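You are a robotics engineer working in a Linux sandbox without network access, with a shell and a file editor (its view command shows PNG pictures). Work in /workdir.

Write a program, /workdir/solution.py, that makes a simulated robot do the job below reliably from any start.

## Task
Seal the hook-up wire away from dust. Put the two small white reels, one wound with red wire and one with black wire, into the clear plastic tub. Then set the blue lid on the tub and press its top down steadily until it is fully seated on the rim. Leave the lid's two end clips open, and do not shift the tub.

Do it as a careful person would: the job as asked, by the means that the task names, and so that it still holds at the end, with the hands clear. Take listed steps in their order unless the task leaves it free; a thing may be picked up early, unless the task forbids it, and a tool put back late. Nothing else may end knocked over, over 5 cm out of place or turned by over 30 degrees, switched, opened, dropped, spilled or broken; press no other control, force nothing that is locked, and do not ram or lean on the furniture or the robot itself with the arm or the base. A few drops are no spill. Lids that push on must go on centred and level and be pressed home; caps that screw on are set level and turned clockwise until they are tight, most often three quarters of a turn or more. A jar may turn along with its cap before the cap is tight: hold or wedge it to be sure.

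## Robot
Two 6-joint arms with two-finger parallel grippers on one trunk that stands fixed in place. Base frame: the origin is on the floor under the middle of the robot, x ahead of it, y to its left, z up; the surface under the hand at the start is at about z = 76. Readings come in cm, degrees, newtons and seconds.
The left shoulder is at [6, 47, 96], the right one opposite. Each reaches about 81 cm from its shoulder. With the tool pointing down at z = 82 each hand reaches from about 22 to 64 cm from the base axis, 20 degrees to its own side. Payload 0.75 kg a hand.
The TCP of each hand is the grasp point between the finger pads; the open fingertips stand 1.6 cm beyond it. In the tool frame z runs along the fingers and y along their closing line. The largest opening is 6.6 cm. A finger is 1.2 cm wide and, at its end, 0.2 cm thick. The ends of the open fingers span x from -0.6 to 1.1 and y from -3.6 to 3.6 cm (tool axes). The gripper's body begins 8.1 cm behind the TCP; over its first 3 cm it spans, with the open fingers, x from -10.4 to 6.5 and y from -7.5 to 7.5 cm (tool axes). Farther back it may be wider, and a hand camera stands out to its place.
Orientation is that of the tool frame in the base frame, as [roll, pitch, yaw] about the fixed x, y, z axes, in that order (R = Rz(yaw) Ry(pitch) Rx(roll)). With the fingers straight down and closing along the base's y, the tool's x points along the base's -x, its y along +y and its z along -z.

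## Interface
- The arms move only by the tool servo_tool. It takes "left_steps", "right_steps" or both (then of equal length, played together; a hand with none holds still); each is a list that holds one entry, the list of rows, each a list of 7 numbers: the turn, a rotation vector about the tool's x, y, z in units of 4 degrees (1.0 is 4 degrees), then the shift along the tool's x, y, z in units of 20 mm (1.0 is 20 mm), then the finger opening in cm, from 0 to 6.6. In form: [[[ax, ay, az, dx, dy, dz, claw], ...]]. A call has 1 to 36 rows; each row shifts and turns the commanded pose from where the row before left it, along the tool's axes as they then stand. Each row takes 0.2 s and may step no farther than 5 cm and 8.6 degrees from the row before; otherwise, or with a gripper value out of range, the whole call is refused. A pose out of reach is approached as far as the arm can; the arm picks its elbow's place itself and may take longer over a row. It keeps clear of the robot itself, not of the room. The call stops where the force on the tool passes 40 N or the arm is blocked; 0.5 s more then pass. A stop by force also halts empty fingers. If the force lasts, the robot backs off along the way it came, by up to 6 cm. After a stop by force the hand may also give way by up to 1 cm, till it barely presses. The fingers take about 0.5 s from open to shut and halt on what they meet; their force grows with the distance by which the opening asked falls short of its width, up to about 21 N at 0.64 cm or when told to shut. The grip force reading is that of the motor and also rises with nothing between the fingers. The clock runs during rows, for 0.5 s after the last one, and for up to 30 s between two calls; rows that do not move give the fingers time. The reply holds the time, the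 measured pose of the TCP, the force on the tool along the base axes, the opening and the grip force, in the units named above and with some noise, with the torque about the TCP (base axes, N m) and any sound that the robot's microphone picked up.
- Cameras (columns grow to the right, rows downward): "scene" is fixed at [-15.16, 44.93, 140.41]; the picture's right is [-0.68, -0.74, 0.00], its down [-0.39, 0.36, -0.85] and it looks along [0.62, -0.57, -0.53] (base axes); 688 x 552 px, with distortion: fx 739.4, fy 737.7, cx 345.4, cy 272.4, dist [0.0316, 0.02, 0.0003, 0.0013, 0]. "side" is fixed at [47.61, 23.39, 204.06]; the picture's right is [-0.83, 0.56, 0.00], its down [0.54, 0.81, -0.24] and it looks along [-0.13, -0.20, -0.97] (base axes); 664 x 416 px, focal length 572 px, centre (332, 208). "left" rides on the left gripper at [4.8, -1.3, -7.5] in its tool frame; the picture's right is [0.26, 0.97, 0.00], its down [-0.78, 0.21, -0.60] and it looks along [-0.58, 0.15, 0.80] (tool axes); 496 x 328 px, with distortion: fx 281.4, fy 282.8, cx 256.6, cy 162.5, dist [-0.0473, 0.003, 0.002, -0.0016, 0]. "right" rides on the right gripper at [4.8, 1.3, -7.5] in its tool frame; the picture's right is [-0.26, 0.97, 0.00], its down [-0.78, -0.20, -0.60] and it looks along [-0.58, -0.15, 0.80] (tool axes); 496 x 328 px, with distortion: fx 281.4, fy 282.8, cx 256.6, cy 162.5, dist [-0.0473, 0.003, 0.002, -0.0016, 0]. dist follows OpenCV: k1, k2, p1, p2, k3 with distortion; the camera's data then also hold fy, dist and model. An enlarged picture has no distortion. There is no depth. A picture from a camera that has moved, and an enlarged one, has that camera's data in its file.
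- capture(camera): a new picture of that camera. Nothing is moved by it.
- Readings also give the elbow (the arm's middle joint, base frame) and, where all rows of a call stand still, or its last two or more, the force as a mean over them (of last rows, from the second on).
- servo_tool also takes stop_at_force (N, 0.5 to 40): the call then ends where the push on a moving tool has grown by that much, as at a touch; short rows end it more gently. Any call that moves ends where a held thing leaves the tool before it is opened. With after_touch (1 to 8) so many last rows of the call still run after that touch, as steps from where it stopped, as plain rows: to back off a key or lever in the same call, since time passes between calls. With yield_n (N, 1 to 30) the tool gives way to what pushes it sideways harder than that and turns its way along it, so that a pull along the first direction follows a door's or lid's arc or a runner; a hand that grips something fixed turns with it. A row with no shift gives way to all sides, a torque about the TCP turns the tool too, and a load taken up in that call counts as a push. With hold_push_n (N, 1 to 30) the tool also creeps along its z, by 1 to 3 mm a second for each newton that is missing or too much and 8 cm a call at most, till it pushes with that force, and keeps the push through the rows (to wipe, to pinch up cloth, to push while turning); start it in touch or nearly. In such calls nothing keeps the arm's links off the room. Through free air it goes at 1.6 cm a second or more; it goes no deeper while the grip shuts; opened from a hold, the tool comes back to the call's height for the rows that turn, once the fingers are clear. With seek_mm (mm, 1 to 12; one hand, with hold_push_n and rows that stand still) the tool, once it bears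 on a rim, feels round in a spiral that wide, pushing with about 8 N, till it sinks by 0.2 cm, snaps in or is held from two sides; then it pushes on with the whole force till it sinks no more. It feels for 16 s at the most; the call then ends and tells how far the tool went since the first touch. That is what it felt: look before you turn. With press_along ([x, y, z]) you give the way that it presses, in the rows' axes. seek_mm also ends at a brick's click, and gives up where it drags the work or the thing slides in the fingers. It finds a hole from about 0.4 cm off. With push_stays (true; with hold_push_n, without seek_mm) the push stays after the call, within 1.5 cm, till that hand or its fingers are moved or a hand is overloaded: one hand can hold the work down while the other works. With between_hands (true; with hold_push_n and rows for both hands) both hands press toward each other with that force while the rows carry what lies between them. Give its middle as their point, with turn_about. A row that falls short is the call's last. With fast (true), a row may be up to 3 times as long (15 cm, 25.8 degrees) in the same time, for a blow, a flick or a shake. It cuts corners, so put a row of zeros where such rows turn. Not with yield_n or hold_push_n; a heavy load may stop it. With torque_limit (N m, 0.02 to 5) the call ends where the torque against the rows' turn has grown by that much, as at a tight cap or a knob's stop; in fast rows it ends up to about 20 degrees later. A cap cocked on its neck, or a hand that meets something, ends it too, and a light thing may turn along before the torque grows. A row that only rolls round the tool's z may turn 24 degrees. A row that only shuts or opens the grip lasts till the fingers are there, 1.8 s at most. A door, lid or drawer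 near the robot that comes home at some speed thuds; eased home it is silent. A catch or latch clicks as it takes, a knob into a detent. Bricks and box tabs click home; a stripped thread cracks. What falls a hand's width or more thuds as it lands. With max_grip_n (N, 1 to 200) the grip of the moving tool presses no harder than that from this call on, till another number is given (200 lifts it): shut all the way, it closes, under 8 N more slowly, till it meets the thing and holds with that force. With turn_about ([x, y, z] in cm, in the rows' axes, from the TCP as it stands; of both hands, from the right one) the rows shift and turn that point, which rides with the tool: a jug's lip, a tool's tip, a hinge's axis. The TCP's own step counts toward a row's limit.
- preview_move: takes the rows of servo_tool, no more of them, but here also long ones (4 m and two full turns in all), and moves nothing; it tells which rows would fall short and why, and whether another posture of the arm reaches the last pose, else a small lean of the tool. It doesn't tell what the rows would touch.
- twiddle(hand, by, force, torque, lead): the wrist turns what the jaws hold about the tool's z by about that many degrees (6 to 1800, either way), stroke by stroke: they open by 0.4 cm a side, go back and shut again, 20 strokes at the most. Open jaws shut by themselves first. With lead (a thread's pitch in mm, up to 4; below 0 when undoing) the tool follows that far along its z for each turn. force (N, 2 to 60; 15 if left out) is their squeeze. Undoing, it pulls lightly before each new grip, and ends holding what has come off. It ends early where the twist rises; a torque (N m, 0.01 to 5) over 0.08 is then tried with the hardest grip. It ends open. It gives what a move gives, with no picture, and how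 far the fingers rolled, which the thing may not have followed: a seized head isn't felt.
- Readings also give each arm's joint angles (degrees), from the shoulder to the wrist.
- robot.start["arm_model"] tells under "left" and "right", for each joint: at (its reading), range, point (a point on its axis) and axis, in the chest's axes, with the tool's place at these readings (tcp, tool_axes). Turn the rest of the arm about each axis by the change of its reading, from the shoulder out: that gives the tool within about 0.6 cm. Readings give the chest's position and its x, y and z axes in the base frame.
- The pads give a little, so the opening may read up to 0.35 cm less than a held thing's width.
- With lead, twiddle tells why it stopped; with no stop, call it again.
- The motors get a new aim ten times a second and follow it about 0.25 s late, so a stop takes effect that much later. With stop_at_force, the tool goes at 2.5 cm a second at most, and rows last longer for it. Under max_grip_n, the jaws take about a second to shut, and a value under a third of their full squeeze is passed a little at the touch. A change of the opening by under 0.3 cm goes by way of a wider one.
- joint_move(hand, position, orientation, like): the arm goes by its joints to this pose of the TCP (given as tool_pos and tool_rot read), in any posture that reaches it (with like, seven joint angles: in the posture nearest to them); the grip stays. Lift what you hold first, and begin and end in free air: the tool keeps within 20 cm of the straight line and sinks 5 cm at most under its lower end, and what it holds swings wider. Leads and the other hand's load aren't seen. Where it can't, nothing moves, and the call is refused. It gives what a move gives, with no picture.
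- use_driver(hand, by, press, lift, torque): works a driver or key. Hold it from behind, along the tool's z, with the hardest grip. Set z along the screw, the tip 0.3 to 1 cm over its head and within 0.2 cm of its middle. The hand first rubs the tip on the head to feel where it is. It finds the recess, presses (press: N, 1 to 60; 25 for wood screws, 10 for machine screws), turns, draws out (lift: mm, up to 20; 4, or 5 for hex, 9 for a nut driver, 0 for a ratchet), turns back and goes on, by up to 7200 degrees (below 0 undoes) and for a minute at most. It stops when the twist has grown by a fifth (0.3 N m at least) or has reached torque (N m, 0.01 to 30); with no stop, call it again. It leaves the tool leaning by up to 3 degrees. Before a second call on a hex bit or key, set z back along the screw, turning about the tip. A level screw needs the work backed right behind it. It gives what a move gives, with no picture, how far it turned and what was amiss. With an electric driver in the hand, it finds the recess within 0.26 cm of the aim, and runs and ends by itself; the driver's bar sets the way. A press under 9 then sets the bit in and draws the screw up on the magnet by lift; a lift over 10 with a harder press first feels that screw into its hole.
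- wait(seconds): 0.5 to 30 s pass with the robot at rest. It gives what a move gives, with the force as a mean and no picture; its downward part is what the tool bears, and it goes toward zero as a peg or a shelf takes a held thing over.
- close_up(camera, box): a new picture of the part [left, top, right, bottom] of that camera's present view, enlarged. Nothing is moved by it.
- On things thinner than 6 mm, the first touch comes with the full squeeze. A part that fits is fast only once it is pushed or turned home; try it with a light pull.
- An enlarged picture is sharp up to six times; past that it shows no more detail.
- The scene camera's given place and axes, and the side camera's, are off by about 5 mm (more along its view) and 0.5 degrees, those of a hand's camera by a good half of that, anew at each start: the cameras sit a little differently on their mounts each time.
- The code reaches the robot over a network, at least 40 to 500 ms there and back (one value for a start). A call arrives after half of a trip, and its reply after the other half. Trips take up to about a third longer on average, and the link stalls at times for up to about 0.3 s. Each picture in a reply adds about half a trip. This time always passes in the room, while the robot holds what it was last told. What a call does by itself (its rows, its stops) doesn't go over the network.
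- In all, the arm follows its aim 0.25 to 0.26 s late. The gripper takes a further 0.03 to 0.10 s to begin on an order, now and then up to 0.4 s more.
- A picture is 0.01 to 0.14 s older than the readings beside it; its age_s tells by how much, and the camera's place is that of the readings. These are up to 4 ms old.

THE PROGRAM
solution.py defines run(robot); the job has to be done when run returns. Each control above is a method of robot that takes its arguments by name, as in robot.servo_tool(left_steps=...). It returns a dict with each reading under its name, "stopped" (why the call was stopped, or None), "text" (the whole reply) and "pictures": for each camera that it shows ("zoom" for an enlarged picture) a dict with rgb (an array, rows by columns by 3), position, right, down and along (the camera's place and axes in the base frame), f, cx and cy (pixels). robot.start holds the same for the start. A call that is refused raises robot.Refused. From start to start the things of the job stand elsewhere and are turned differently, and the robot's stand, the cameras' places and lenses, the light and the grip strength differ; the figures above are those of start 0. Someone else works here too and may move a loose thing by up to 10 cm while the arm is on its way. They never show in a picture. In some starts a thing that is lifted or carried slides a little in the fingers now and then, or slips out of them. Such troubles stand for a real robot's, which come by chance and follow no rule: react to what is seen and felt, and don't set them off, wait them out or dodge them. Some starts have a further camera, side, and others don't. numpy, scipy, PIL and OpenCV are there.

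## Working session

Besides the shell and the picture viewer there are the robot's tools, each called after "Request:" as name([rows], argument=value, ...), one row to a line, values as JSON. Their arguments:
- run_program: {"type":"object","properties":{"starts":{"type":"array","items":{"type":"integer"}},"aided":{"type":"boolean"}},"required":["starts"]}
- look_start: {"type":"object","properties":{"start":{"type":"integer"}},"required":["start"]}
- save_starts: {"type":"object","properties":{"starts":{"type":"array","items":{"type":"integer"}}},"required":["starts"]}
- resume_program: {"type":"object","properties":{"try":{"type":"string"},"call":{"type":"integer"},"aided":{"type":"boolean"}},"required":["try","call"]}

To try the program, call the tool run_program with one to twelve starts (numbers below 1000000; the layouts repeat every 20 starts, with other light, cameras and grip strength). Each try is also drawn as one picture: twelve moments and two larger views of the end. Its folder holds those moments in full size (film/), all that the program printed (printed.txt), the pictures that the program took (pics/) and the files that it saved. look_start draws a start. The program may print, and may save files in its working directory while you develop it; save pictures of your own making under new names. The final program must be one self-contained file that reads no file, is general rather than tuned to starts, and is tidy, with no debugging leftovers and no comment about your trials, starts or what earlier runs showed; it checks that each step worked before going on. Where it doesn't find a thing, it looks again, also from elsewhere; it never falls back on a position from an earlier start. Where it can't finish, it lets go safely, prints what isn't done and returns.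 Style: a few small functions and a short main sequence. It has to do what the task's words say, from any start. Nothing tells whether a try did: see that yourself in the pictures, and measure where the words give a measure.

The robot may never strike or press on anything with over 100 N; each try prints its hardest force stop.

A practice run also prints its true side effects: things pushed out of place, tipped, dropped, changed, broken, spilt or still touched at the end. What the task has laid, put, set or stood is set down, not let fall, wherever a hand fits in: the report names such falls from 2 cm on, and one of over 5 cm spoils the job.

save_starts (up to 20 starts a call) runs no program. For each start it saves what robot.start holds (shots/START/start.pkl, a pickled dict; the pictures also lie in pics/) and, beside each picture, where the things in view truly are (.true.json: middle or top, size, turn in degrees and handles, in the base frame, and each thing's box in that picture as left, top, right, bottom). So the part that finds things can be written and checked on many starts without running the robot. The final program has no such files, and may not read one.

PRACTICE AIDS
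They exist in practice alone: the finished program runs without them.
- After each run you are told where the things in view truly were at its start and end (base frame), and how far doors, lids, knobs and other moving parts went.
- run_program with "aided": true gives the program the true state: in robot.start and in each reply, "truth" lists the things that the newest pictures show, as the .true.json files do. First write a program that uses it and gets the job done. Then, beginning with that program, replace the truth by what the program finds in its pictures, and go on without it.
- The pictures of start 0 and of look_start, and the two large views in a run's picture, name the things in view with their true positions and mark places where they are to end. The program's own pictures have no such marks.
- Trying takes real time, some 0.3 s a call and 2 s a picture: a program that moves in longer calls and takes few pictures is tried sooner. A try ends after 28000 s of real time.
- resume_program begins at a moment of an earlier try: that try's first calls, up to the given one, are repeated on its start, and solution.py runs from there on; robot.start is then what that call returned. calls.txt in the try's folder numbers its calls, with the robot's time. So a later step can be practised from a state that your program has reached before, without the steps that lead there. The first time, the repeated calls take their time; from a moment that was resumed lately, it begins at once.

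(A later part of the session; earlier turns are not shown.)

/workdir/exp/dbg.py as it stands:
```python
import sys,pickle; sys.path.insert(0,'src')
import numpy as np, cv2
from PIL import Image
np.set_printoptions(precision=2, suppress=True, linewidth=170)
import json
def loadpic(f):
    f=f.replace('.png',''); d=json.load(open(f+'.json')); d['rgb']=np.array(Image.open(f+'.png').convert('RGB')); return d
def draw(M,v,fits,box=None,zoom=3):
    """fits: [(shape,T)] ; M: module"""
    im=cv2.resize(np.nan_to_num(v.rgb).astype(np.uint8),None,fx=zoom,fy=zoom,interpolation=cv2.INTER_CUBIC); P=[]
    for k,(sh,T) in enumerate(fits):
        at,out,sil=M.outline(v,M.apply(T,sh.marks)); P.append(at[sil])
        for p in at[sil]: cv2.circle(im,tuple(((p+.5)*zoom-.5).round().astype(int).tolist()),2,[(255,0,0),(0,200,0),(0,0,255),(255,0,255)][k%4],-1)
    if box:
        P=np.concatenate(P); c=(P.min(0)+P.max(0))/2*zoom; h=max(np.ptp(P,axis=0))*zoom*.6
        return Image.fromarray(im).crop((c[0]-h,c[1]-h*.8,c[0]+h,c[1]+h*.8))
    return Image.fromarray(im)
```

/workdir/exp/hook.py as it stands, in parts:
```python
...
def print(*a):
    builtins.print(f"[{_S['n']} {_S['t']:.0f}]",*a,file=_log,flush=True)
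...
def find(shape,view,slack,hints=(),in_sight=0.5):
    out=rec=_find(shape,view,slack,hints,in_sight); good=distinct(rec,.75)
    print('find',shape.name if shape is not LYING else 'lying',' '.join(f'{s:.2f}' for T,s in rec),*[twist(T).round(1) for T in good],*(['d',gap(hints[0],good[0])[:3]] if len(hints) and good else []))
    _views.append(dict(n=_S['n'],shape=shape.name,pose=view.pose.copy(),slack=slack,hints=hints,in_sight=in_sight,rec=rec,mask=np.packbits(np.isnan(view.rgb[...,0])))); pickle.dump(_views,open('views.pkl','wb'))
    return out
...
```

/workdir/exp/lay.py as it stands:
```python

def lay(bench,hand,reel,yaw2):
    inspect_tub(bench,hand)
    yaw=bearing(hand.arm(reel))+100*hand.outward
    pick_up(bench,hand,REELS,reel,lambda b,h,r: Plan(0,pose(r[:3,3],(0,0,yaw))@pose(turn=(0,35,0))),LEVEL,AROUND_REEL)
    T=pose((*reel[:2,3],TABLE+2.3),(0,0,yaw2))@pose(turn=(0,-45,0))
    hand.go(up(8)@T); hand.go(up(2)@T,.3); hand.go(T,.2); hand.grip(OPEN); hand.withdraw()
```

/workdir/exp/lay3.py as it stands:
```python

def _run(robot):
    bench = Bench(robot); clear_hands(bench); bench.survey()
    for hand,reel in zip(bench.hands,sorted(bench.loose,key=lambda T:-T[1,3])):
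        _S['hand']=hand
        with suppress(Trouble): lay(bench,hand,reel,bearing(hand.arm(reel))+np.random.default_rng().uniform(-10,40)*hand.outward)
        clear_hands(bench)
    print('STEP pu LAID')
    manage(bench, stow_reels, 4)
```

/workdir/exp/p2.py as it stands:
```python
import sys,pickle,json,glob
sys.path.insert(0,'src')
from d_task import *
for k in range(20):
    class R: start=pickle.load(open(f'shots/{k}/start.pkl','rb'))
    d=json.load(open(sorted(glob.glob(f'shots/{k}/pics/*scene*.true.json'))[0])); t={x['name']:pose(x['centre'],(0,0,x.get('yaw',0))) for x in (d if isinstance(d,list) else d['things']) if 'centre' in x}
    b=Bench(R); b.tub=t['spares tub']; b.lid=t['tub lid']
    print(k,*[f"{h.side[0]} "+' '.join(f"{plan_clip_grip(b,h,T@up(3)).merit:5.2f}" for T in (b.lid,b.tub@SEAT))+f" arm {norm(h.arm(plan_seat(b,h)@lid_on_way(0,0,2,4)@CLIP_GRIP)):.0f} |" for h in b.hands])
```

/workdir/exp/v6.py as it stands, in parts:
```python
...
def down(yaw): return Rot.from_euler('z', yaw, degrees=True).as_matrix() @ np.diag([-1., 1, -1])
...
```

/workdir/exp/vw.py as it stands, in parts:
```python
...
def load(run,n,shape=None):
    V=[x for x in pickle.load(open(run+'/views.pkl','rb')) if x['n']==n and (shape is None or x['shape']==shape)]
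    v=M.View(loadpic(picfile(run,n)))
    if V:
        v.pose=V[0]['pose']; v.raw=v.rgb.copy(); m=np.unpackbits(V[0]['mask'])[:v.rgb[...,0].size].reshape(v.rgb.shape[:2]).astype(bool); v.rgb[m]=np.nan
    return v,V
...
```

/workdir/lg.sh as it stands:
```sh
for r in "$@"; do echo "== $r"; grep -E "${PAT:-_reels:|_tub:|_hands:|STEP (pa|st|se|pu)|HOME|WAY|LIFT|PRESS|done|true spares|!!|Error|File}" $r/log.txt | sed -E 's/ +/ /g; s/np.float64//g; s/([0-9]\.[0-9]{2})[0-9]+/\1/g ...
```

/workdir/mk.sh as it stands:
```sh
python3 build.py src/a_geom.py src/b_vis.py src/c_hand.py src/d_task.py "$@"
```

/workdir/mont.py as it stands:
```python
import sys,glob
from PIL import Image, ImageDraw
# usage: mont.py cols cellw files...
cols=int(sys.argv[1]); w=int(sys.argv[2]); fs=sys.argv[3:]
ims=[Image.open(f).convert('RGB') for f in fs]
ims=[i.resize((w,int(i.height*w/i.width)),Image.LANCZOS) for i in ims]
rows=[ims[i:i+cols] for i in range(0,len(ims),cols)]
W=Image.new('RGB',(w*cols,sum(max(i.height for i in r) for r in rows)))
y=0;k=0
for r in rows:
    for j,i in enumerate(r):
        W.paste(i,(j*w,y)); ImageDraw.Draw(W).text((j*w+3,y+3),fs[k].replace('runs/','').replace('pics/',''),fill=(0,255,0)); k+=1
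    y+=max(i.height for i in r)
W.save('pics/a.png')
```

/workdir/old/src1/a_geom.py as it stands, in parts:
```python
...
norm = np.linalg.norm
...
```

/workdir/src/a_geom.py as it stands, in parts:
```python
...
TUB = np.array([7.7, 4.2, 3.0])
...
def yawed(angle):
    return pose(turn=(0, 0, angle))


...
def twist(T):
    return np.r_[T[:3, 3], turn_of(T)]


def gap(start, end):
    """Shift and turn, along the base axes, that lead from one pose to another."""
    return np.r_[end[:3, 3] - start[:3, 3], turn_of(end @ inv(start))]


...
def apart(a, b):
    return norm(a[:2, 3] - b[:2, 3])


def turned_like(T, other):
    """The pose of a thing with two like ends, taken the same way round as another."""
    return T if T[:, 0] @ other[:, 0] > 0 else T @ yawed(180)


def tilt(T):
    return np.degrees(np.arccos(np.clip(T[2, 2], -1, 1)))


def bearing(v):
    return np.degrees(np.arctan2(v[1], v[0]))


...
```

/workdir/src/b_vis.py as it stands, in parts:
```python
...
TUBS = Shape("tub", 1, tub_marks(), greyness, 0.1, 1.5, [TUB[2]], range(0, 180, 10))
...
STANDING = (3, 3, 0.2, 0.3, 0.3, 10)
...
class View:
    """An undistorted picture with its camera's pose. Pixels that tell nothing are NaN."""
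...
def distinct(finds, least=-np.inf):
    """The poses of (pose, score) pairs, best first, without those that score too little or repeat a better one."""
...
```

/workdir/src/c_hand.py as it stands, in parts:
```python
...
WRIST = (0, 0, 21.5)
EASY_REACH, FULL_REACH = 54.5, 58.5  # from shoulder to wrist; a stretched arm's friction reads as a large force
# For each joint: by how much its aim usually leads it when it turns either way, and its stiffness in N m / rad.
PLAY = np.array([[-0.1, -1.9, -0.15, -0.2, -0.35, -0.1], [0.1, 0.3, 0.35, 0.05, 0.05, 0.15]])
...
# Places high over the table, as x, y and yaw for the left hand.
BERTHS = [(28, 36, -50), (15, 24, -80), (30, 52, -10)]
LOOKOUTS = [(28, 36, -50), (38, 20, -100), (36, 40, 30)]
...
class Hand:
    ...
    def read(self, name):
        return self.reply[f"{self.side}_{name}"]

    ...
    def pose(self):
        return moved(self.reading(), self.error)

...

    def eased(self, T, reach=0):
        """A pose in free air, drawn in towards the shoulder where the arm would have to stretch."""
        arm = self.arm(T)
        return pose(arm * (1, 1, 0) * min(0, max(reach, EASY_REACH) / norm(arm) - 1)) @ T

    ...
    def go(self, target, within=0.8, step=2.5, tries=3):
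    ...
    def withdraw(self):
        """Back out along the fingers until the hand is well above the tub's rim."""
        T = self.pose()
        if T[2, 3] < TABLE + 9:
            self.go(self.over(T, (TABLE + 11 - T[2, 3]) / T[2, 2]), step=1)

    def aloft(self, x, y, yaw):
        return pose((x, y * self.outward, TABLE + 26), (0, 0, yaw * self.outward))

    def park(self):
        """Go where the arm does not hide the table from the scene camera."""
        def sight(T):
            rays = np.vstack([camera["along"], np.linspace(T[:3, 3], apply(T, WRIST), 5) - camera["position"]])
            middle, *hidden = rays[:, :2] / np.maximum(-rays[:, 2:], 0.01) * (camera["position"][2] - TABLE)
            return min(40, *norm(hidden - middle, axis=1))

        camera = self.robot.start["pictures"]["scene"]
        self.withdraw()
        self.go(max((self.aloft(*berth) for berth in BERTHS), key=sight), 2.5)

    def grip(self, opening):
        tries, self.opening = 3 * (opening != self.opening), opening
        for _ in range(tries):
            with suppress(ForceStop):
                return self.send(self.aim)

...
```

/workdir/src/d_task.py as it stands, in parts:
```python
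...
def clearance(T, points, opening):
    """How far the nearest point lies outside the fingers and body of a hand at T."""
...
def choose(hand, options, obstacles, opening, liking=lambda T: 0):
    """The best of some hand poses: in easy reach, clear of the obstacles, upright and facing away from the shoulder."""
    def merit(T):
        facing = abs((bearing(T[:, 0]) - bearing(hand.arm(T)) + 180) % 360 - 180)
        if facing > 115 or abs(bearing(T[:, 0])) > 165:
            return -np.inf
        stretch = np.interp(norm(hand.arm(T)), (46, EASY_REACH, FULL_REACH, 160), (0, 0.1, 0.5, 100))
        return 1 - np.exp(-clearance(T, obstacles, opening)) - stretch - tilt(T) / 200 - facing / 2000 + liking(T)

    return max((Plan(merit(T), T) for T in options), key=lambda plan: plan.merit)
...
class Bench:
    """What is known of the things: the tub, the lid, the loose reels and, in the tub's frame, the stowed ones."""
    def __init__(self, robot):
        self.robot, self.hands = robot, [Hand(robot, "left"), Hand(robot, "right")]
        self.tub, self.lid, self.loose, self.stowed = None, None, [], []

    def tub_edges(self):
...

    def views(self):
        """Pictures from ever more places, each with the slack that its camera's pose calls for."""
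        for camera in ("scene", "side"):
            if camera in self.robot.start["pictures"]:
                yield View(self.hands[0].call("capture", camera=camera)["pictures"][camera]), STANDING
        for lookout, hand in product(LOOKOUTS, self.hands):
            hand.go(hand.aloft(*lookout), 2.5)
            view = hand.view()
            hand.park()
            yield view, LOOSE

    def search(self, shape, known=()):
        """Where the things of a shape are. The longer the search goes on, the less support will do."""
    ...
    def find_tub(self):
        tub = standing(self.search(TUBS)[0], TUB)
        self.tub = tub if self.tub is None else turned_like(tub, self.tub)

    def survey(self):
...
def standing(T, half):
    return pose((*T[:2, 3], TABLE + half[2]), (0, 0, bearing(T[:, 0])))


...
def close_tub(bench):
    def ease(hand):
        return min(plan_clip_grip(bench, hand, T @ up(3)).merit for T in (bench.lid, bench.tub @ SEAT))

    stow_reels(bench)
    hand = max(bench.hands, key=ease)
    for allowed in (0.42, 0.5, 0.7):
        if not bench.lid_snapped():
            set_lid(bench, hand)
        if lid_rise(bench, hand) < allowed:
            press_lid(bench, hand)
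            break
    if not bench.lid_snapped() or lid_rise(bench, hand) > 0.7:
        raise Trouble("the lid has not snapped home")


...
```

```bash
cd /workdir && for r in runs/022_start25 runs/022_start47; do grep -v -E 'find|true|^ ' $r/log.txt | tail -n 9 | sed -E 's/ +/ /g' | cut -c1-200; done; r=runs/022_start57; PAT='_reels:|STEP|HELD|grip \w+ (0|4.3)|true spares|!!|Error|File' sh lg.sh $r | sed -n '1p;/LAID/,$p' | cut -c1-110 | head -30; python3 mont.py 3 500 $(ls runs/022_start25/pics/*scene.png | head -2|tail -1) $(ls runs/022_start25/film/*.png | tail -1) $(ls runs/022_start47/film/*.png | tail -1)
```

```text
[11 24] grip left 5.6 5.61 [ 39.71 22.13 87.67 -18.04 31.55 55.5 ]
[19 34] grip left 0.0 3.6 [ 36.74 18.33 77.47 -17.27 32.03 55.84]
[21 36] HELD reel 0.97 [-0.04 -0. 0.2 0.09 -0.38 0.14]
[26 46] go short 3 0.2 [-0.21 0.23 -0.38 0.7 0.75 0.06] [ 36.94 18.18 78.3 -14.19 -43.47 -34.26]
[27 48] grip left 6.6 6.6 [ 37.15 17.91 78.68 -14.74 -44.38 -34.22]
[32 58] Traceback (most recent call last):
<run_path>.Trouble: the left hand did not get where it was sent

[32 58] cpu 5.914011603
[41 82] align right [ 0.28 -0.16 -0.03 1.79 0.31 -1.14] change [ 0.28 -0.16 -0.03 1.79 0.31 -1.14]
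[45 91] grip right 5.6 5.61 [ 48.13 -19.08 87.43 18.64 31.91 -58.44]
[52 100] grip right 0.0 3.61 [ 46.03 -14.44 77.17 18.61 31.89 -58.08]
[54 103] HELD reel 0.87 [ 0.1 -0. -0.02 -0.04 1.03 -0.06]
[59 114] grip right 6.6 6.6 [ 45.6 -15.06 78.1 14.35 -43.22 35.35]
[64 130] Traceback (most recent call last):
<run_path>.Trouble: the right hand did not get where it was sent

[64 130] cpu 11.194306445
== runs/022_start57
[63 112] STEP pu LAID
[66 112] STEP pass_reel right
[82 138] grip right 0.0 3.66 [ 41.18 -18.54 77.42 -0.05 -0.04 27.57]
[84 141] HELD reel 1.00 [ 0.25 0. -0.1 1.16 -4.72 0.55]
[99 166] STEP stow_reel left
[113 189] grip left 0.0 3.6 [ 34.81 18.56 77.46 -0.14 -0.29 -90.36]
[115 192] HELD reel 0.91 [-0.16 -0.01 0.15 0.51 1.18 -0. ]
[117 197] HELD reel 0.97 [ 0.02 -0. -0.03 0.08 -0.22 0.35]
[123 207] grip left 4.3 4.29 [ 46.52 0.68 78.73 -24.11 -10.48 0.61]
[132 219] STEP stow_reel left
[148 246] grip left 0.0 3.66 [33.24 6.86 78.22 0.52 0. 31.06]
[150 249] HELD reel 1.00 [ 0.34 -0. -0.13 -1.24 -5.04 -0.84]
[152 252] HELD reel 0.95 [ 0.04 0. -0.03 -0.57 -0.62 0.15]
[159 263] grip left 4.3 4.35 [ 46.01 6.25 78.51 -0.36 -10.41 0.71]
```

View /workdir/pics/a.png

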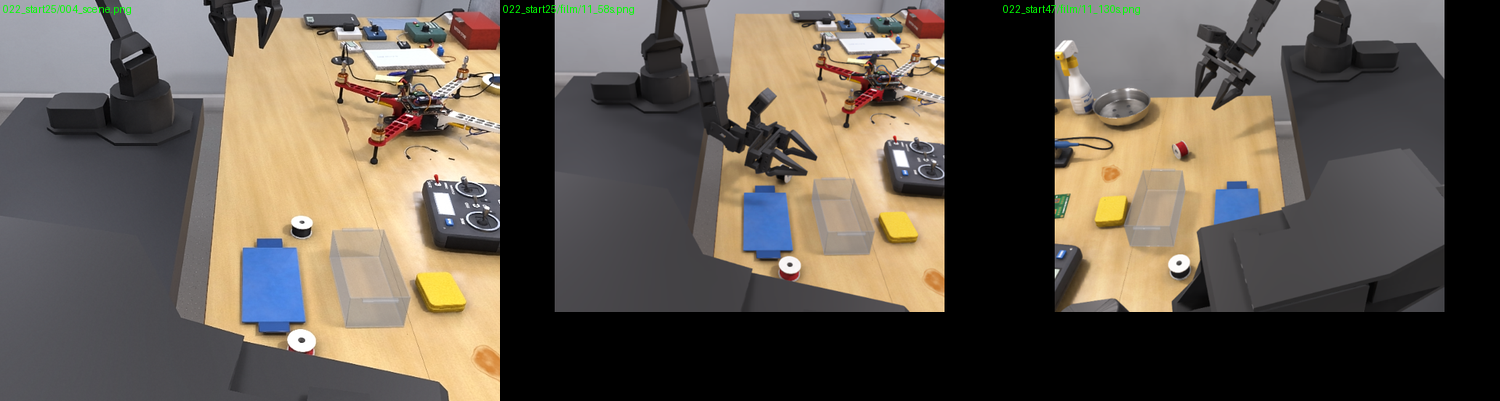

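```bash
cd /workdir && cat > exp/m1.py <<'E'
from dbg import *
from d_task import *
np.set_printoptions(precision=1)
M=pickle.load(open(sys.argv[1]+'/moves.pkl','rb'))
for m in M:
    if int(sys.argv[2])<=m[0]<=int(sys.argv[3]):
        J=m[2]; j5=np.degrees(np.arccos(J[3:,3]@J[3:,5]))
        print(m[0],m[1][0],twist(m[4]),'lead',gap(m[4],m[3]),m[6],f'j5 {j5:.0f}')
E
python3 exp/m1.py runs/022_start25 22 32; python3 exp/m1.py runs/022_start47 55 64; python3 - <<'E'
import pickle,json,glob,numpy as np
s=pickle.load(open('shots/0/start.pkl','rb')); m=s['arm_model']['left']; print(m['range'],m['at'],m['point'])
print(json.load(open('runs/022_start47/pics/000_scene.json'))['position'])
for r in sorted(glob.glob('runs/019_*')):
    M=pickle.load(open(r+'/moves.pkl','rb')); j=[np.degrees(np.arccos(m[2][3:,3]@m[2][3:,5])) for m in M]; print(round(min(j)),round(max(j)),end=' | ')
E
```

```text
22 l [ 38.2  18.   86.5 -12.1 -42.7 -33.1] lead [-0.2  0.   0.6 -0.4 -0.5 -0.8] [8.7, -9.7, -5.4] j5 9
23 l [ 37.9  18.1  80.1 -12.8 -41.6 -33.5] lead [-0.3  0.3 -0.7  0.9  0.6 -0.1] [4.2, -2.5, 5.2] j5 16
24 l [ 37.7  18.2  78.4 -12.2 -41.5 -33.9] lead [-0.4  0.2 -1.   0.6  0.8 -0.1] [-5.4, 8.3, 14.1] j5 19
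25 l [ 37.9  18.   78.4 -12.6 -42.3 -34.1] lead [-0.5  0.3 -1.2  0.9  1.4 -0. ] [-6.8, 8.4, 15.7] j5 20
26 l [ 37.9  17.9  78.4 -12.9 -42.4 -33.8] lead [-0.7  0.5 -1.5  1.5  2.1  0. ] [-5.3, 6.5, 14.1] j5 21
27 l [ 37.9  17.8  78.4 -13.  -42.3 -33.9] lead [-0.7  0.5 -1.5  1.5  2.1  0.1] [2.2, -1.3, 1.3] j5 21
28 l [ 31.3  22.7  87.7 -13.2 -43.3 -34.2] lead [-0.3 -0.1  0.1 -0.6  0.4  0.1] [8.3, -10.2, -3.6] j5 11
29 l [ 30.8  22.9  86.1 -12.9 -41.7 -33.8] lead [-0.2  0.3 -0.5  1.   0.8 -0. ] [3.8, 1.1, 2.6] j5 12
30 l [ 30.5  23.3  86.6 -12.5 -40.3 -34.1] lead [ -1.7  12.4  15.7  28.5  32.5 -12.8] [-2.7, -1.8, -4.3] j5 10
31 l [ 39.9  10.5  85.2 -23.4 -74.  -18. ] lead [-10.8  25.5  17.5  53.2  59.4 -23.9] [-3.2, 8.2, 8.6] j5 61
32 l [ 41.2   9.3  86.9 -24.8 -78.8 -14.6] lead [-12.2  26.9  15.6  57.1  64.  -26.1] [-3.3, 9.3, 8.0] j5 64
55 r [ 45.7 -14.5  87.   13.  -43.8  36.6] lead [ 0.  -0.2  1.1  0.6 -1.5  0.1] [9.8, 11.1, -7.2] j5 4
56 r [ 45.5 -14.7  86.4  13.4 -43.5  36.3] lead [-0.2 -0.4 -0.8 -0.7  0.7  0.1] [-1.7, 1.7, 1.8] j5 3
57 r [ 45.3 -14.7  80.3  13.7 -42.6  35.8] lead [-0.1 -0.5 -0.8 -1.1 -0.1  0.5] [0.9, 0.7, 3.6] j5 8
58 r [ 45.3 -14.9  78.2  13.  -42.8  36.9] lead [-0.1 -0.6 -0.7 -0.8  0.4  0. ] [2.0, 0.6, 5.1] j5 11
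59 r [ 45.3 -14.9  78.1  13.1 -42.8  37.1] lead [-0.1 -0.6 -0.6 -0.8  0.4 -0.2] [1.1, 0.2, 1.1] j5 12
60 r [ 38.8 -19.8  88.3  13.5 -44.3  37.2] lead [-0.2 -0.1  0.5  0.2 -0.4  0.1] [11.0, 8.9, -5.1] j5 4
61 r [ 38.2 -20.1  87.1  13.  -43.   37.6] lead [-0.2 -0.4 -0.7 -0.9  0.8 -0.1] [0.3, -1.9, 1.6] j5 5
62 r [ 38.2 -20.1  87.7  13.3 -43.3  38. ] lead [-10.1 -15.6  15.6 -31.   31.1   9.7] [0.5, 6.7, -5.7] j5 4
63 r [ 38.6 -19.8  88.3  13.5 -43.6  38.1] lead [-10.2 -15.7  15.2 -31.5  31.7   9.3] [8.5, 10.9, -5.7] j5 3
64 r [ 39.  -19.4  88.6  13.6 -44.8  37.7] lead [-10.7 -16.1  15.  -32.1  32.7   9.5] [8.6, 11.5, -5.2] j5 4
[[-175.0, 175.0], [-104.0, 70.0], [0.0, 0.0], [2.0, 178.0], [-175.0, 175.0], [-105.0, 126.0], [-175.0, 175.0]] [49.89, 5.94, 0.0, 75.3, 0.04, 99.4, 49.72] [[6.0, 47.0, -4.8], [6.0, 47.0, 0.0], [6.0, 47.0, 0.0], [11.82, 40.1, 29.22], [24.55, 24.98, 32.27], [30.92, 17.42, 33.79], [30.84, 17.5, 23.32]]
[30.27, 62.64, 140.26]
39 87 | 43 87 | 30 89 | 30 88 | 28 86 | 28 86 | 
```

```bash
cd /workdir
python3 - <<'E'
s=open('src/c_hand.py').read()
a=s.index('    def park('); b=s.index('    def grip(')
s=s[:a]+s[b:]
s=s.replace("BERTHS = [(28, 36, -50), (15, 24, -80), (30, 52, -10)]","BERTHS = [(28, 36, -50), (14, 24, -80)]")
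s=s.replace('''    def eased(''','''    def wrist_bend(self, T):
        """By how much more steeply than the forearm a hand at T points down."""
        arm = self.arm(T)
        ahead, _, upward = yawed(-bearing(arm))[:3] @ T[:, 2]
        forearm = np.arcsin(arm[2] / norm(arm)) - np.arccos(min(1, norm(arm) / ARM_LENGTH))
        return np.degrees(forearm + np.arctan2(upward, -ahead))

    def eased(''')
s=s.replace("EASY_REACH, FULL_REACH = 54.5, 58.5  # from shoulder to wrist; a stretched arm's friction reads as a large force\n",
"# From shoulder to wrist. A stretched arm's friction reads as a large force.\nEASY_REACH, FULL_REACH, ARM_LENGTH = 54.5, 58.5, 60.6\n")
open('src/c_hand.py','w').write(s)
s=open('src/d_task.py').read()
s=s.replace('''        return 1 - np.exp(-clearance(T, obstacles, opening)) - stretch - tilt(T) / 200 - facing / 2000 + liking(T)
''','''        straight_wrist = max(0, 28 - hand.wrist_bend(T)) ** 2 / 250
        crowding = np.exp(-clearance(T, obstacles, opening))
        return 1 - crowding - stretch - straight_wrist - tilt(T) / 200 - facing / 2000 + liking(T)
''')
s=s.replace('''        self.tub, self.lid, self.loose, self.stowed = None, None, [], []
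''','''        scene = View(robot.start["pictures"]["scene"])
        self.tub, self.lid, self.loose, self.stowed = distinct(find(TUBS, scene, STANDING))[0], None, [], []
        self.line_of_sight = np.linspace(scene.pose[:2, 3], self.tub[:2, 3])
        self.lid_hand = None
''')
s=s.replace('''    def views(self):''','''    def park(self, hand):
        """Take a hand to where it does not hide the things from the scene camera."""
        berths = [hand.aloft(*berth) for berth in BERTHS]
        hand.withdraw()
        hand.go(max(berths, key=lambda T: min(22, *norm(self.line_of_sight - T[:2, 3], axis=1))), 2.5)

    def views(self):''')
s=s.replace("            hand.park()\n","            self.park(hand)\n").replace("        hand.park()\n","        bench.park(hand)\n")
s=s.replace('''        tub = standing(self.search(TUBS)[0], TUB)
        self.tub = tub if self.tub is None else turned_like(tub, self.tub)
''','''        self.tub = turned_like(standing(self.search(TUBS)[0], TUB), self.tub)
''')
s=s.replace('''    hand = max(bench.hands, key=ease)
''','''    if bench.lid_hand is None or apart(bench.lid, bench.tub) > 2:
        bench.lid_hand = max(bench.hands, key=ease)
    hand = bench.lid_hand
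''')
open('src/d_task.py','w').write(s)
E
python3 - <<'E'
import sys,pickle,glob,types; sys.path.insert(0,'src')
from d_task import *
s=pickle.load(open('shots/0/start.pkl','rb')); b=Bench(types.SimpleNamespace(start=s))
for r in ['runs/022_start25','runs/019_start33']:
    M=pickle.load(open(r+'/moves.pkl','rb'))
    print([(round(np.degrees(np.arccos(m[2][3:,3]@m[2][3:,5]))),round(b.hands[m[1]=='right'].wrist_bend(m[4]))) for m in M[::len(M)//10]])
E
python3 exp/p1.py; python3 exp/p2.py | tr '\n' ' ' | sed 's/ arm [0-9]*//g; s/  */ /g'
sed -i 's/pose(turn=(0,-45,0))/pose(turn=(0,-35,0))/' exp/lay.py; sed -i 's/uniform(-10,40)/uniform(60,90)/' exp/lay3.py; sh mk.sh exp/hook.py exp/lay.py exp/lay3.py
```

```text
[(85, 86), (63, 62), (72, 69), (68, 64), (60, 53), (58, 50), (57, 50), (9, -2), (19, -17), (21, -19), (11, -4), (10, -1), (64, -59)]
[(86, 86), (43, 42), (37, 35), (46, 45), (48, 48), (59, 58), (41, 41), (72, 72), (56, 56), (61, 60), (60, 59)]
0 | r PASS | l pick m0.92 t0 put m0.41 4.0,0.0 t24 c0.9 a55 | l pick m0.90 t0 put m0.31 -2.0,-0.7 t0 c1.3 a57 r1.6
1 | r pick m0.82 t20 put m0.22 -4.5,1.3 t26 c0.7 a56 | r pick m0.29 t30 put m0.33 0.5,0.7 t16 c1.1 a55 r1.0
2 | r PASS | l pick m0.86 t0 put m0.50 -4.5,0.0 t24 c0.9 a54 | l pick m0.99 t0 put m0.59 1.5,0.7 t10 c1.5 a53 r1.6
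3 | r PASS | l pick m0.92 t0 put m0.50 -4.5,0.0 t24 c0.9 a53 | l pick m0.88 t10 put m0.61 1.5,0.0 t0 c1.8 a55 r1.6
4 | r pick m0.93 t0 put m0.29 -4.5,1.3 t26 c0.7 a56 | r pick m0.58 t30 put m0.40 1.5,1.3 t20 c1.1 a55 r1.6
5 | l pick m0.63 t30 put m0.41 4.5,1.3 t26 c0.7 a54 | l pick m0.92 t0 put m0.44 -0.5,0.7 t16 c1.1 a53 r1.0
6 | r PASS | l pick m0.92 t0 put m0.49 4.5,0.0 t24 c0.9 a54 | l pick m0.96 t0 put m0.58 -1.5,0.7 t10 c1.5 a54 r1.6
7 | r PASS | l pick m0.92 t0 put m0.29 -4.5,-1.3 t26 c0.7 a56 | l pick m0.93 t0 put m0.40 0.5,-0.7 t16 c1.1 a55 r1.0
8 | l pick m0.66 t30 put m0.48 -4.5,-0.0 t24 c0.9 a55 | l pick m0.96 t0 put m0.60 1.5,-0.7 t10 c1.5 a53 r1.6
9 | l pick m0.32 t30 put m0.49 4.5,-0.0 t24 c0.9 a55 | l pick m0.96 t0 put m0.58 -1.5,0.7 t10 c1.5 a54 r1.6
10 | r PASS | l pick m0.92 t0 put m0.19 -4.5,-1.3 t26 c0.7 a57 | l pick m0.98 t0 put m0.30 0.5,-0.7 t16 c1.1 a56 r1.0
11 | r pick m0.83 t0 put m0.52 3.0,0.0 t12 c1.5 a55 | l PASS | r pick m0.92 t0 put m0.40 -2.5,0.7 t0 c0.8 a54 r1.1
12 | r PASS | l pick m0.92 t0 put m0.49 4.5,0.0 t24 c0.9 a54 | l pick m0.82 t20 put m0.58 -1.5,0.7 t10 c1.5 a54 r1.6
13 | l pick m0.42 t30 put m0.43 4.5,1.3 t26 c0.7 a54 | l pick m0.86 t10 put m0.55 -1.5,0.7 t10 c1.5 a55 r1.7
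14 | l PASS | r pick m0.91 t0 put m0.15 4.5,-1.3 t26 c0.7 a57 | r pick m0.81 t10 put m0.29 -1.5,-1.3 t20 c1.1 a56 r1.6
15 | r PASS | l pick m0.87 t0 put m0.57 3.0,0.0 t12 c1.5 a53 | l pick m0.95 t0 put m0.46 -3.0,0.0 t12 c1.5 a55 r1.0
16 | r PASS | l pick m0.91 t0 put m0.57 -3.0,0.0 t12 c1.5 a54 | l pick m0.89 t0 put m0.44 3.0,-0.7 t16 c1.0 a53 r1.0
17 | r PASS | l pick m0.92 t0 put m0.49 4.5,0.0 t24 c0.9 a54 | l pick m0.85 t0 put m0.58 -1.5,0.7 t10 c1.5 a54 r1.6
18 | l pick m0.41 t30 put m0.41 4.0,0.0 t24 c0.9 a55 | l pick m0.84 t0 put m0.35 -2.0,0.0 t10 c1.0 a55 r1.6
19 | l PASS | r pick m0.74 t10 put m0.44 4.0,0.0 t24 c0.9 a55 | r pick m0.92 t0 put m0.44 -1.5,0.0 t10 c1.0 a55 r1.1
0 l 0.88 0.85 | r 0.91 0.42 | 1 l 0.89 0.80 | r 0.89 0.79 | 2 l 0.54 0.83 | r 0.91 -1.84 | 3 l 0.87 0.86 | r 0.91 -1.10 | 4 l 0.90 0.77 | r 0.90 0.77 | 5 l 0.90 0.81 | r 0.90 0.72 | 6 l 0.89 0.83 | r 0.89 0.76 | 7 l 0.90 0.78 | r 0.91 0.71 | 8 l 0.89 0.78 | r -44.89 -56.48 | 9 l 0.90 0.82 | r 0.90 0.69 | 10 l 0.90 0.81 | r 0.91 0.54 | 11 l 0.91 -2.92 | r 0.89 0.86 | 12 l 0.89 0.83 | r 0.89 0.76 | 13 l 0.87 0.79 | r 0.58 0.48 | 14 l 0.90 -0.42 | r 0.90 0.71 | 15 l 0.87 0.80 | r 0.91 0.60 | 16 l 0.88 0.81 | r 0.90 0.77 | 17 l 0.89 0.83 | r 0.89 0.76 | 18 l 0.90 0.84 | r 0.91 0.28 | 19 l 0.90 0.63 | r 0.90 0.82 | 
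```

Request:
run_program(starts=[25,47], aided=true)

```text
start 25: the program ran to its end; ended at 215 s after 117 calls; force stops 0; side effects: none; picture: runs/023_start25/film.png
truly, at the start (base frame, cm): red wire reel middle [35.5, -8.2, 77.2], turned 123.0 degrees; spares tub middle [46.3, 3.8, 79.0], turned -89.0 degrees; black wire reel middle [37.8, 18.3, 77.2], turned -17.0 degrees; left lid clip middle [32.0, 14.5, 76.7], turned to 99.9 degrees (shut 0.0, open 100.0); tub lid middle [32.0, 5.0, 76.3], turned -90.0 degrees; right lid clip middle [32.0, -4.5, 76.7], turned to 99.9 degrees (shut 0.0, open 100.0); fourth propeller nut middle [55.5, 42.8, 86.9], turned -90.0 degrees; transmitter bind button middle [62.4, 15.7, 80.2], slid to -0.0 (shut 0.0, open 0.2); fourth motor middle [55.5, 42.8, 83.4], turned to 0.0 degrees (shut 0.0, open 360.0); red arming switch middle [63.6, 27.9, 81.4], turned to -22.0 degrees (shut -22.0, open 22.0); sponge middle [57.5, 2.5, 76.9]; yaw stick middle [68.1, 15.9, 82.3], turned to 0.0 degrees (shut -26.0, open 26.0); throttle stick middle [68.1, 26.0, 81.9], turned to -26.0 degrees (shut -26.0, open 26.0); transmitter power switch middle [68.3, 20.9, 81.4], turned to -22.0 degrees (shut -22.0, open 22.0); radio transmitter middle [71.9, 20.4, 78.3], turned -98.0 degrees; jumper pins middle [63.7, 44.9, 76.1], turned -40.0 degrees
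truly, at the end (base frame, cm): red wire reel middle [46.9, -1.8, 77.4], turned -159.0 degrees; spares tub middle [46.3, 3.8, 79.0], turned -89.0 degrees; black wire reel middle [48.2, 4.3, 78.0], turned -89.0 degrees; fourth propeller nut middle [55.5, 42.8, 86.9], turned -90.0 degrees; fourth motor middle [55.5, 42.8, 83.4], turned to 0.0 degrees (shut 0.0, open 360.0); left lid clip middle [32.0, 14.5, 76.7], turned to 99.9 degrees (shut 0.0, open 100.0); right lid clip middle [32.0, -4.5, 76.7], turned to 99.9 degrees (shut 0.0, open 100.0); tub lid middle [32.0, 5.0, 76.3], turned -90.0 degrees; red arming switch middle [63.6, 27.9, 81.4], turned to -22.0 degrees (shut -22.0, open 22.0)
truly, parts that move: left lid clip turns from 0 (shut) to 100 (open) degrees: 99.9 at the start, 99.9 to 99.9 on the way, 99.9 at the end; right lid clip turns from 0 (shut) to 100 (open) degrees: 99.9 at the start, 99.9 to 99.9 on the way, 99.9 at the end; transmitter bind button slides from 0 (shut) to 2 (open) mm: -0 at the start, -0 to -0 on the way, -0 at the end; fourth motor turns from 0 (shut) to 360 (open) degrees: 0 at the start, 0 to 0 on the way, 0 at the end; red arming switch turns from -22 (shut) to 22 (open) degrees: -22 at the start, -22 to -22 on the way, -22 at the end; yaw stick turns from -26 (shut) to 26 (open) degrees: 0 at the start, 0 to 0 on the way, 0 at the end; throttle stick turns from -26 (shut) to 26 (open) degrees: -26 at the start, -26 to -26 on the way, -26 at the end; transmitter power switch turns from -22 (shut) to 22 (open) degrees: -22 at the start, -22 to -22 on the way, -22 at the end

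start 47: the program ran to its end; ended at 255 s after 139 calls; force stops 0; side effects: none; picture: runs/023_start47/film.png
truly, at the start (base frame, cm): red wire reel middle [46.0, -14.4, 77.2], turned -90.0 degrees; spares tub middle [47.8, 3.6, 79.0], turned 87.0 degrees; black wire reel middle [42.1, 17.0, 77.2], turned -91.0 degrees; right lid clip middle [32.0, -4.5, 76.7], turned to 99.9 degrees (shut 0.0, open 100.0); tub lid middle [32.0, 5.0, 76.3], turned -90.0 degrees; left lid clip middle [32.0, 14.5, 76.7], turned to 99.9 degrees (shut 0.0, open 100.0); sponge middle [57.5, 2.5, 76.9]; steel washer middle [60.5, -33.4, 77.5], turned -90.0 degrees
truly, at the end (base frame, cm): red wire reel middle [49.6, 3.6, 78.1], turned -91.0 degrees; spares tub middle [47.8, 3.6, 79.0], turned 87.0 degrees; black wire reel middle [49.4, -1.9, 77.4], turned -34.0 degrees; left lid clip middle [32.0, 14.5, 76.7], turned to 99.9 degrees (shut 0.0, open 100.0); tub lid middle [32.0, 5.0, 76.3], turned -90.0 degrees; right lid clip middle [32.0, -4.5, 76.7], turned to 99.9 degrees (shut 0.0, open 100.0); steel washer middle [60.5, -33.4, 77.5], turned -90.0 degrees; steel parts dish middle [62.5, -34.0, 78.1], turned -90.0 degrees; steel washer middle [63.7, -31.8, 77.5], turned -90.0 degrees
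truly, parts that move: right lid clip turns from 0 (shut) to 100 (open) degrees: 99.9 at the start, 99.9 to 99.9 on the way, 99.9 at the end; left lid clip turns from 0 (shut) to 100 (open) degrees: 99.9 at the start, 99.9 to 99.9 on the way, 99.9 at the end; transmitter bind button slides from 0 (shut) to 2 (open) mm: -0 at the start, -0 to -0 on the way, -0 at the end; yaw stick turns from -26 (shut) to 26 (open) degrees: 0 at the start, 0 to 0 on the way, 0 at the end; throttle stick turns from -26 (shut) to 26 (open) degrees: -26 at the start, -26 to -26 on the way, -26 at the end; transmitter power switch turns from -22 (shut) to 22 (open) degrees: -22 at the start, -22 to -22 on the way, -22 at the end; flux remover spray trigger turns from 0 (shut) to 20 (open) degrees: -0 at the start, -0 to -0 on the way, -0 at the end; red arming switch turns from -22 (shut) to 22 (open) degrees: -22 at the start, -22 to -22 on the way, -22 at the end
```

```bash
cd /workdir && for r in $(ls -d runs/* | tail -n 2); do PAT='_reels:|STEP|HELD|grip \w+ (0|4.3)|true spares|!!|Error|Trouble' sh lg.sh $r | sed -n '1p;/Trouble/p;/LAID/,$p' | cut -c1-110 | head -24; done; python3 mont.py 2 450 $(for r in $(ls -d runs/* | tail -n 2); do ls $r/pics/*scene.png | head -5|tail -1; done)
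```

```text
== runs/023_start25
[42 80] STEP pu LAID
[46 80] STEP stow_reel left
[62 112] grip left 0.0 3.6 [ 30.7 -10.91 77.1 -21.32 -25.01 -78.09]
[65 117] HELD reel 0.89 [-0.09 0. -0.06 0.23 0.21 -0.29]
[68 123] HELD reel 0.83 [-0.27 -0. -0.62 0.12 -1.47 0.02]
[74 134] grip left 4.3 4.28 [ 46.98 -0.45 79.51 -23.76 -10.56 1.23]
[83 147] STEP stow_reel left
[98 179] grip left 0.0 3.56 [35.66 17.49 77.08 0.08 0.11 26.99]
[100 182] HELD reel 0.87 [-0.11 -0. 0.58 0.21 -2.47 0.1 ]
[102 185] HELD reel 0.87 [-0.08 0. 0.05 0.21 0.85 0.2 ]
[109 198] grip left 4.3 4.28 [ 46.46 4.32 78.14 -12.42 -10.72 1.35]
== runs/023_start47
[40 79] STEP pu LAID
[44 79] STEP pass_reel right
[58 106] grip right 0.0 2.24 [ 44.41 -15.36 77.11 -0.24 0.42 68.58]
[60 110] HELD reel 0.86 [ 0.29 0.01 -0.25 0.67 1.74 0.65]
[73 131] STEP stow_reel left
[87 160] grip left 0.0 3.65 [ 45.81 22.03 77.73 0.08 -0.97 -50.03]
[89 163] HELD reel 0.91 [-0.19 -0. -0.3 -0.13 -2.71 -0. ]
[91 166] HELD reel 0.94 [-0.09 -0. 0.03 0.19 3.43 0.73]
[97 177] grip left 4.3 4.36 [ 48.66 -1.51 79.1 -24.77 -9.76 -2.49]
[106 190] STEP stow_reel left
[121 222] grip left 0.0 3.59 [ 30.16 2.85 77.66 -0.14 -0.08 -38.38]
[123 225] HELD reel 0.92 [-0.21 0.01 0.27 -1.19 4.08 0.33]
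[125 228] HELD reel 0.98 [-0.05 -0.01 0.48 0.58 -4.13 0.12]
[131 238] grip left 4.3 4.29 [ 48.35 3.46 77.9 -12.47 -10.35 -2.7 ]
```

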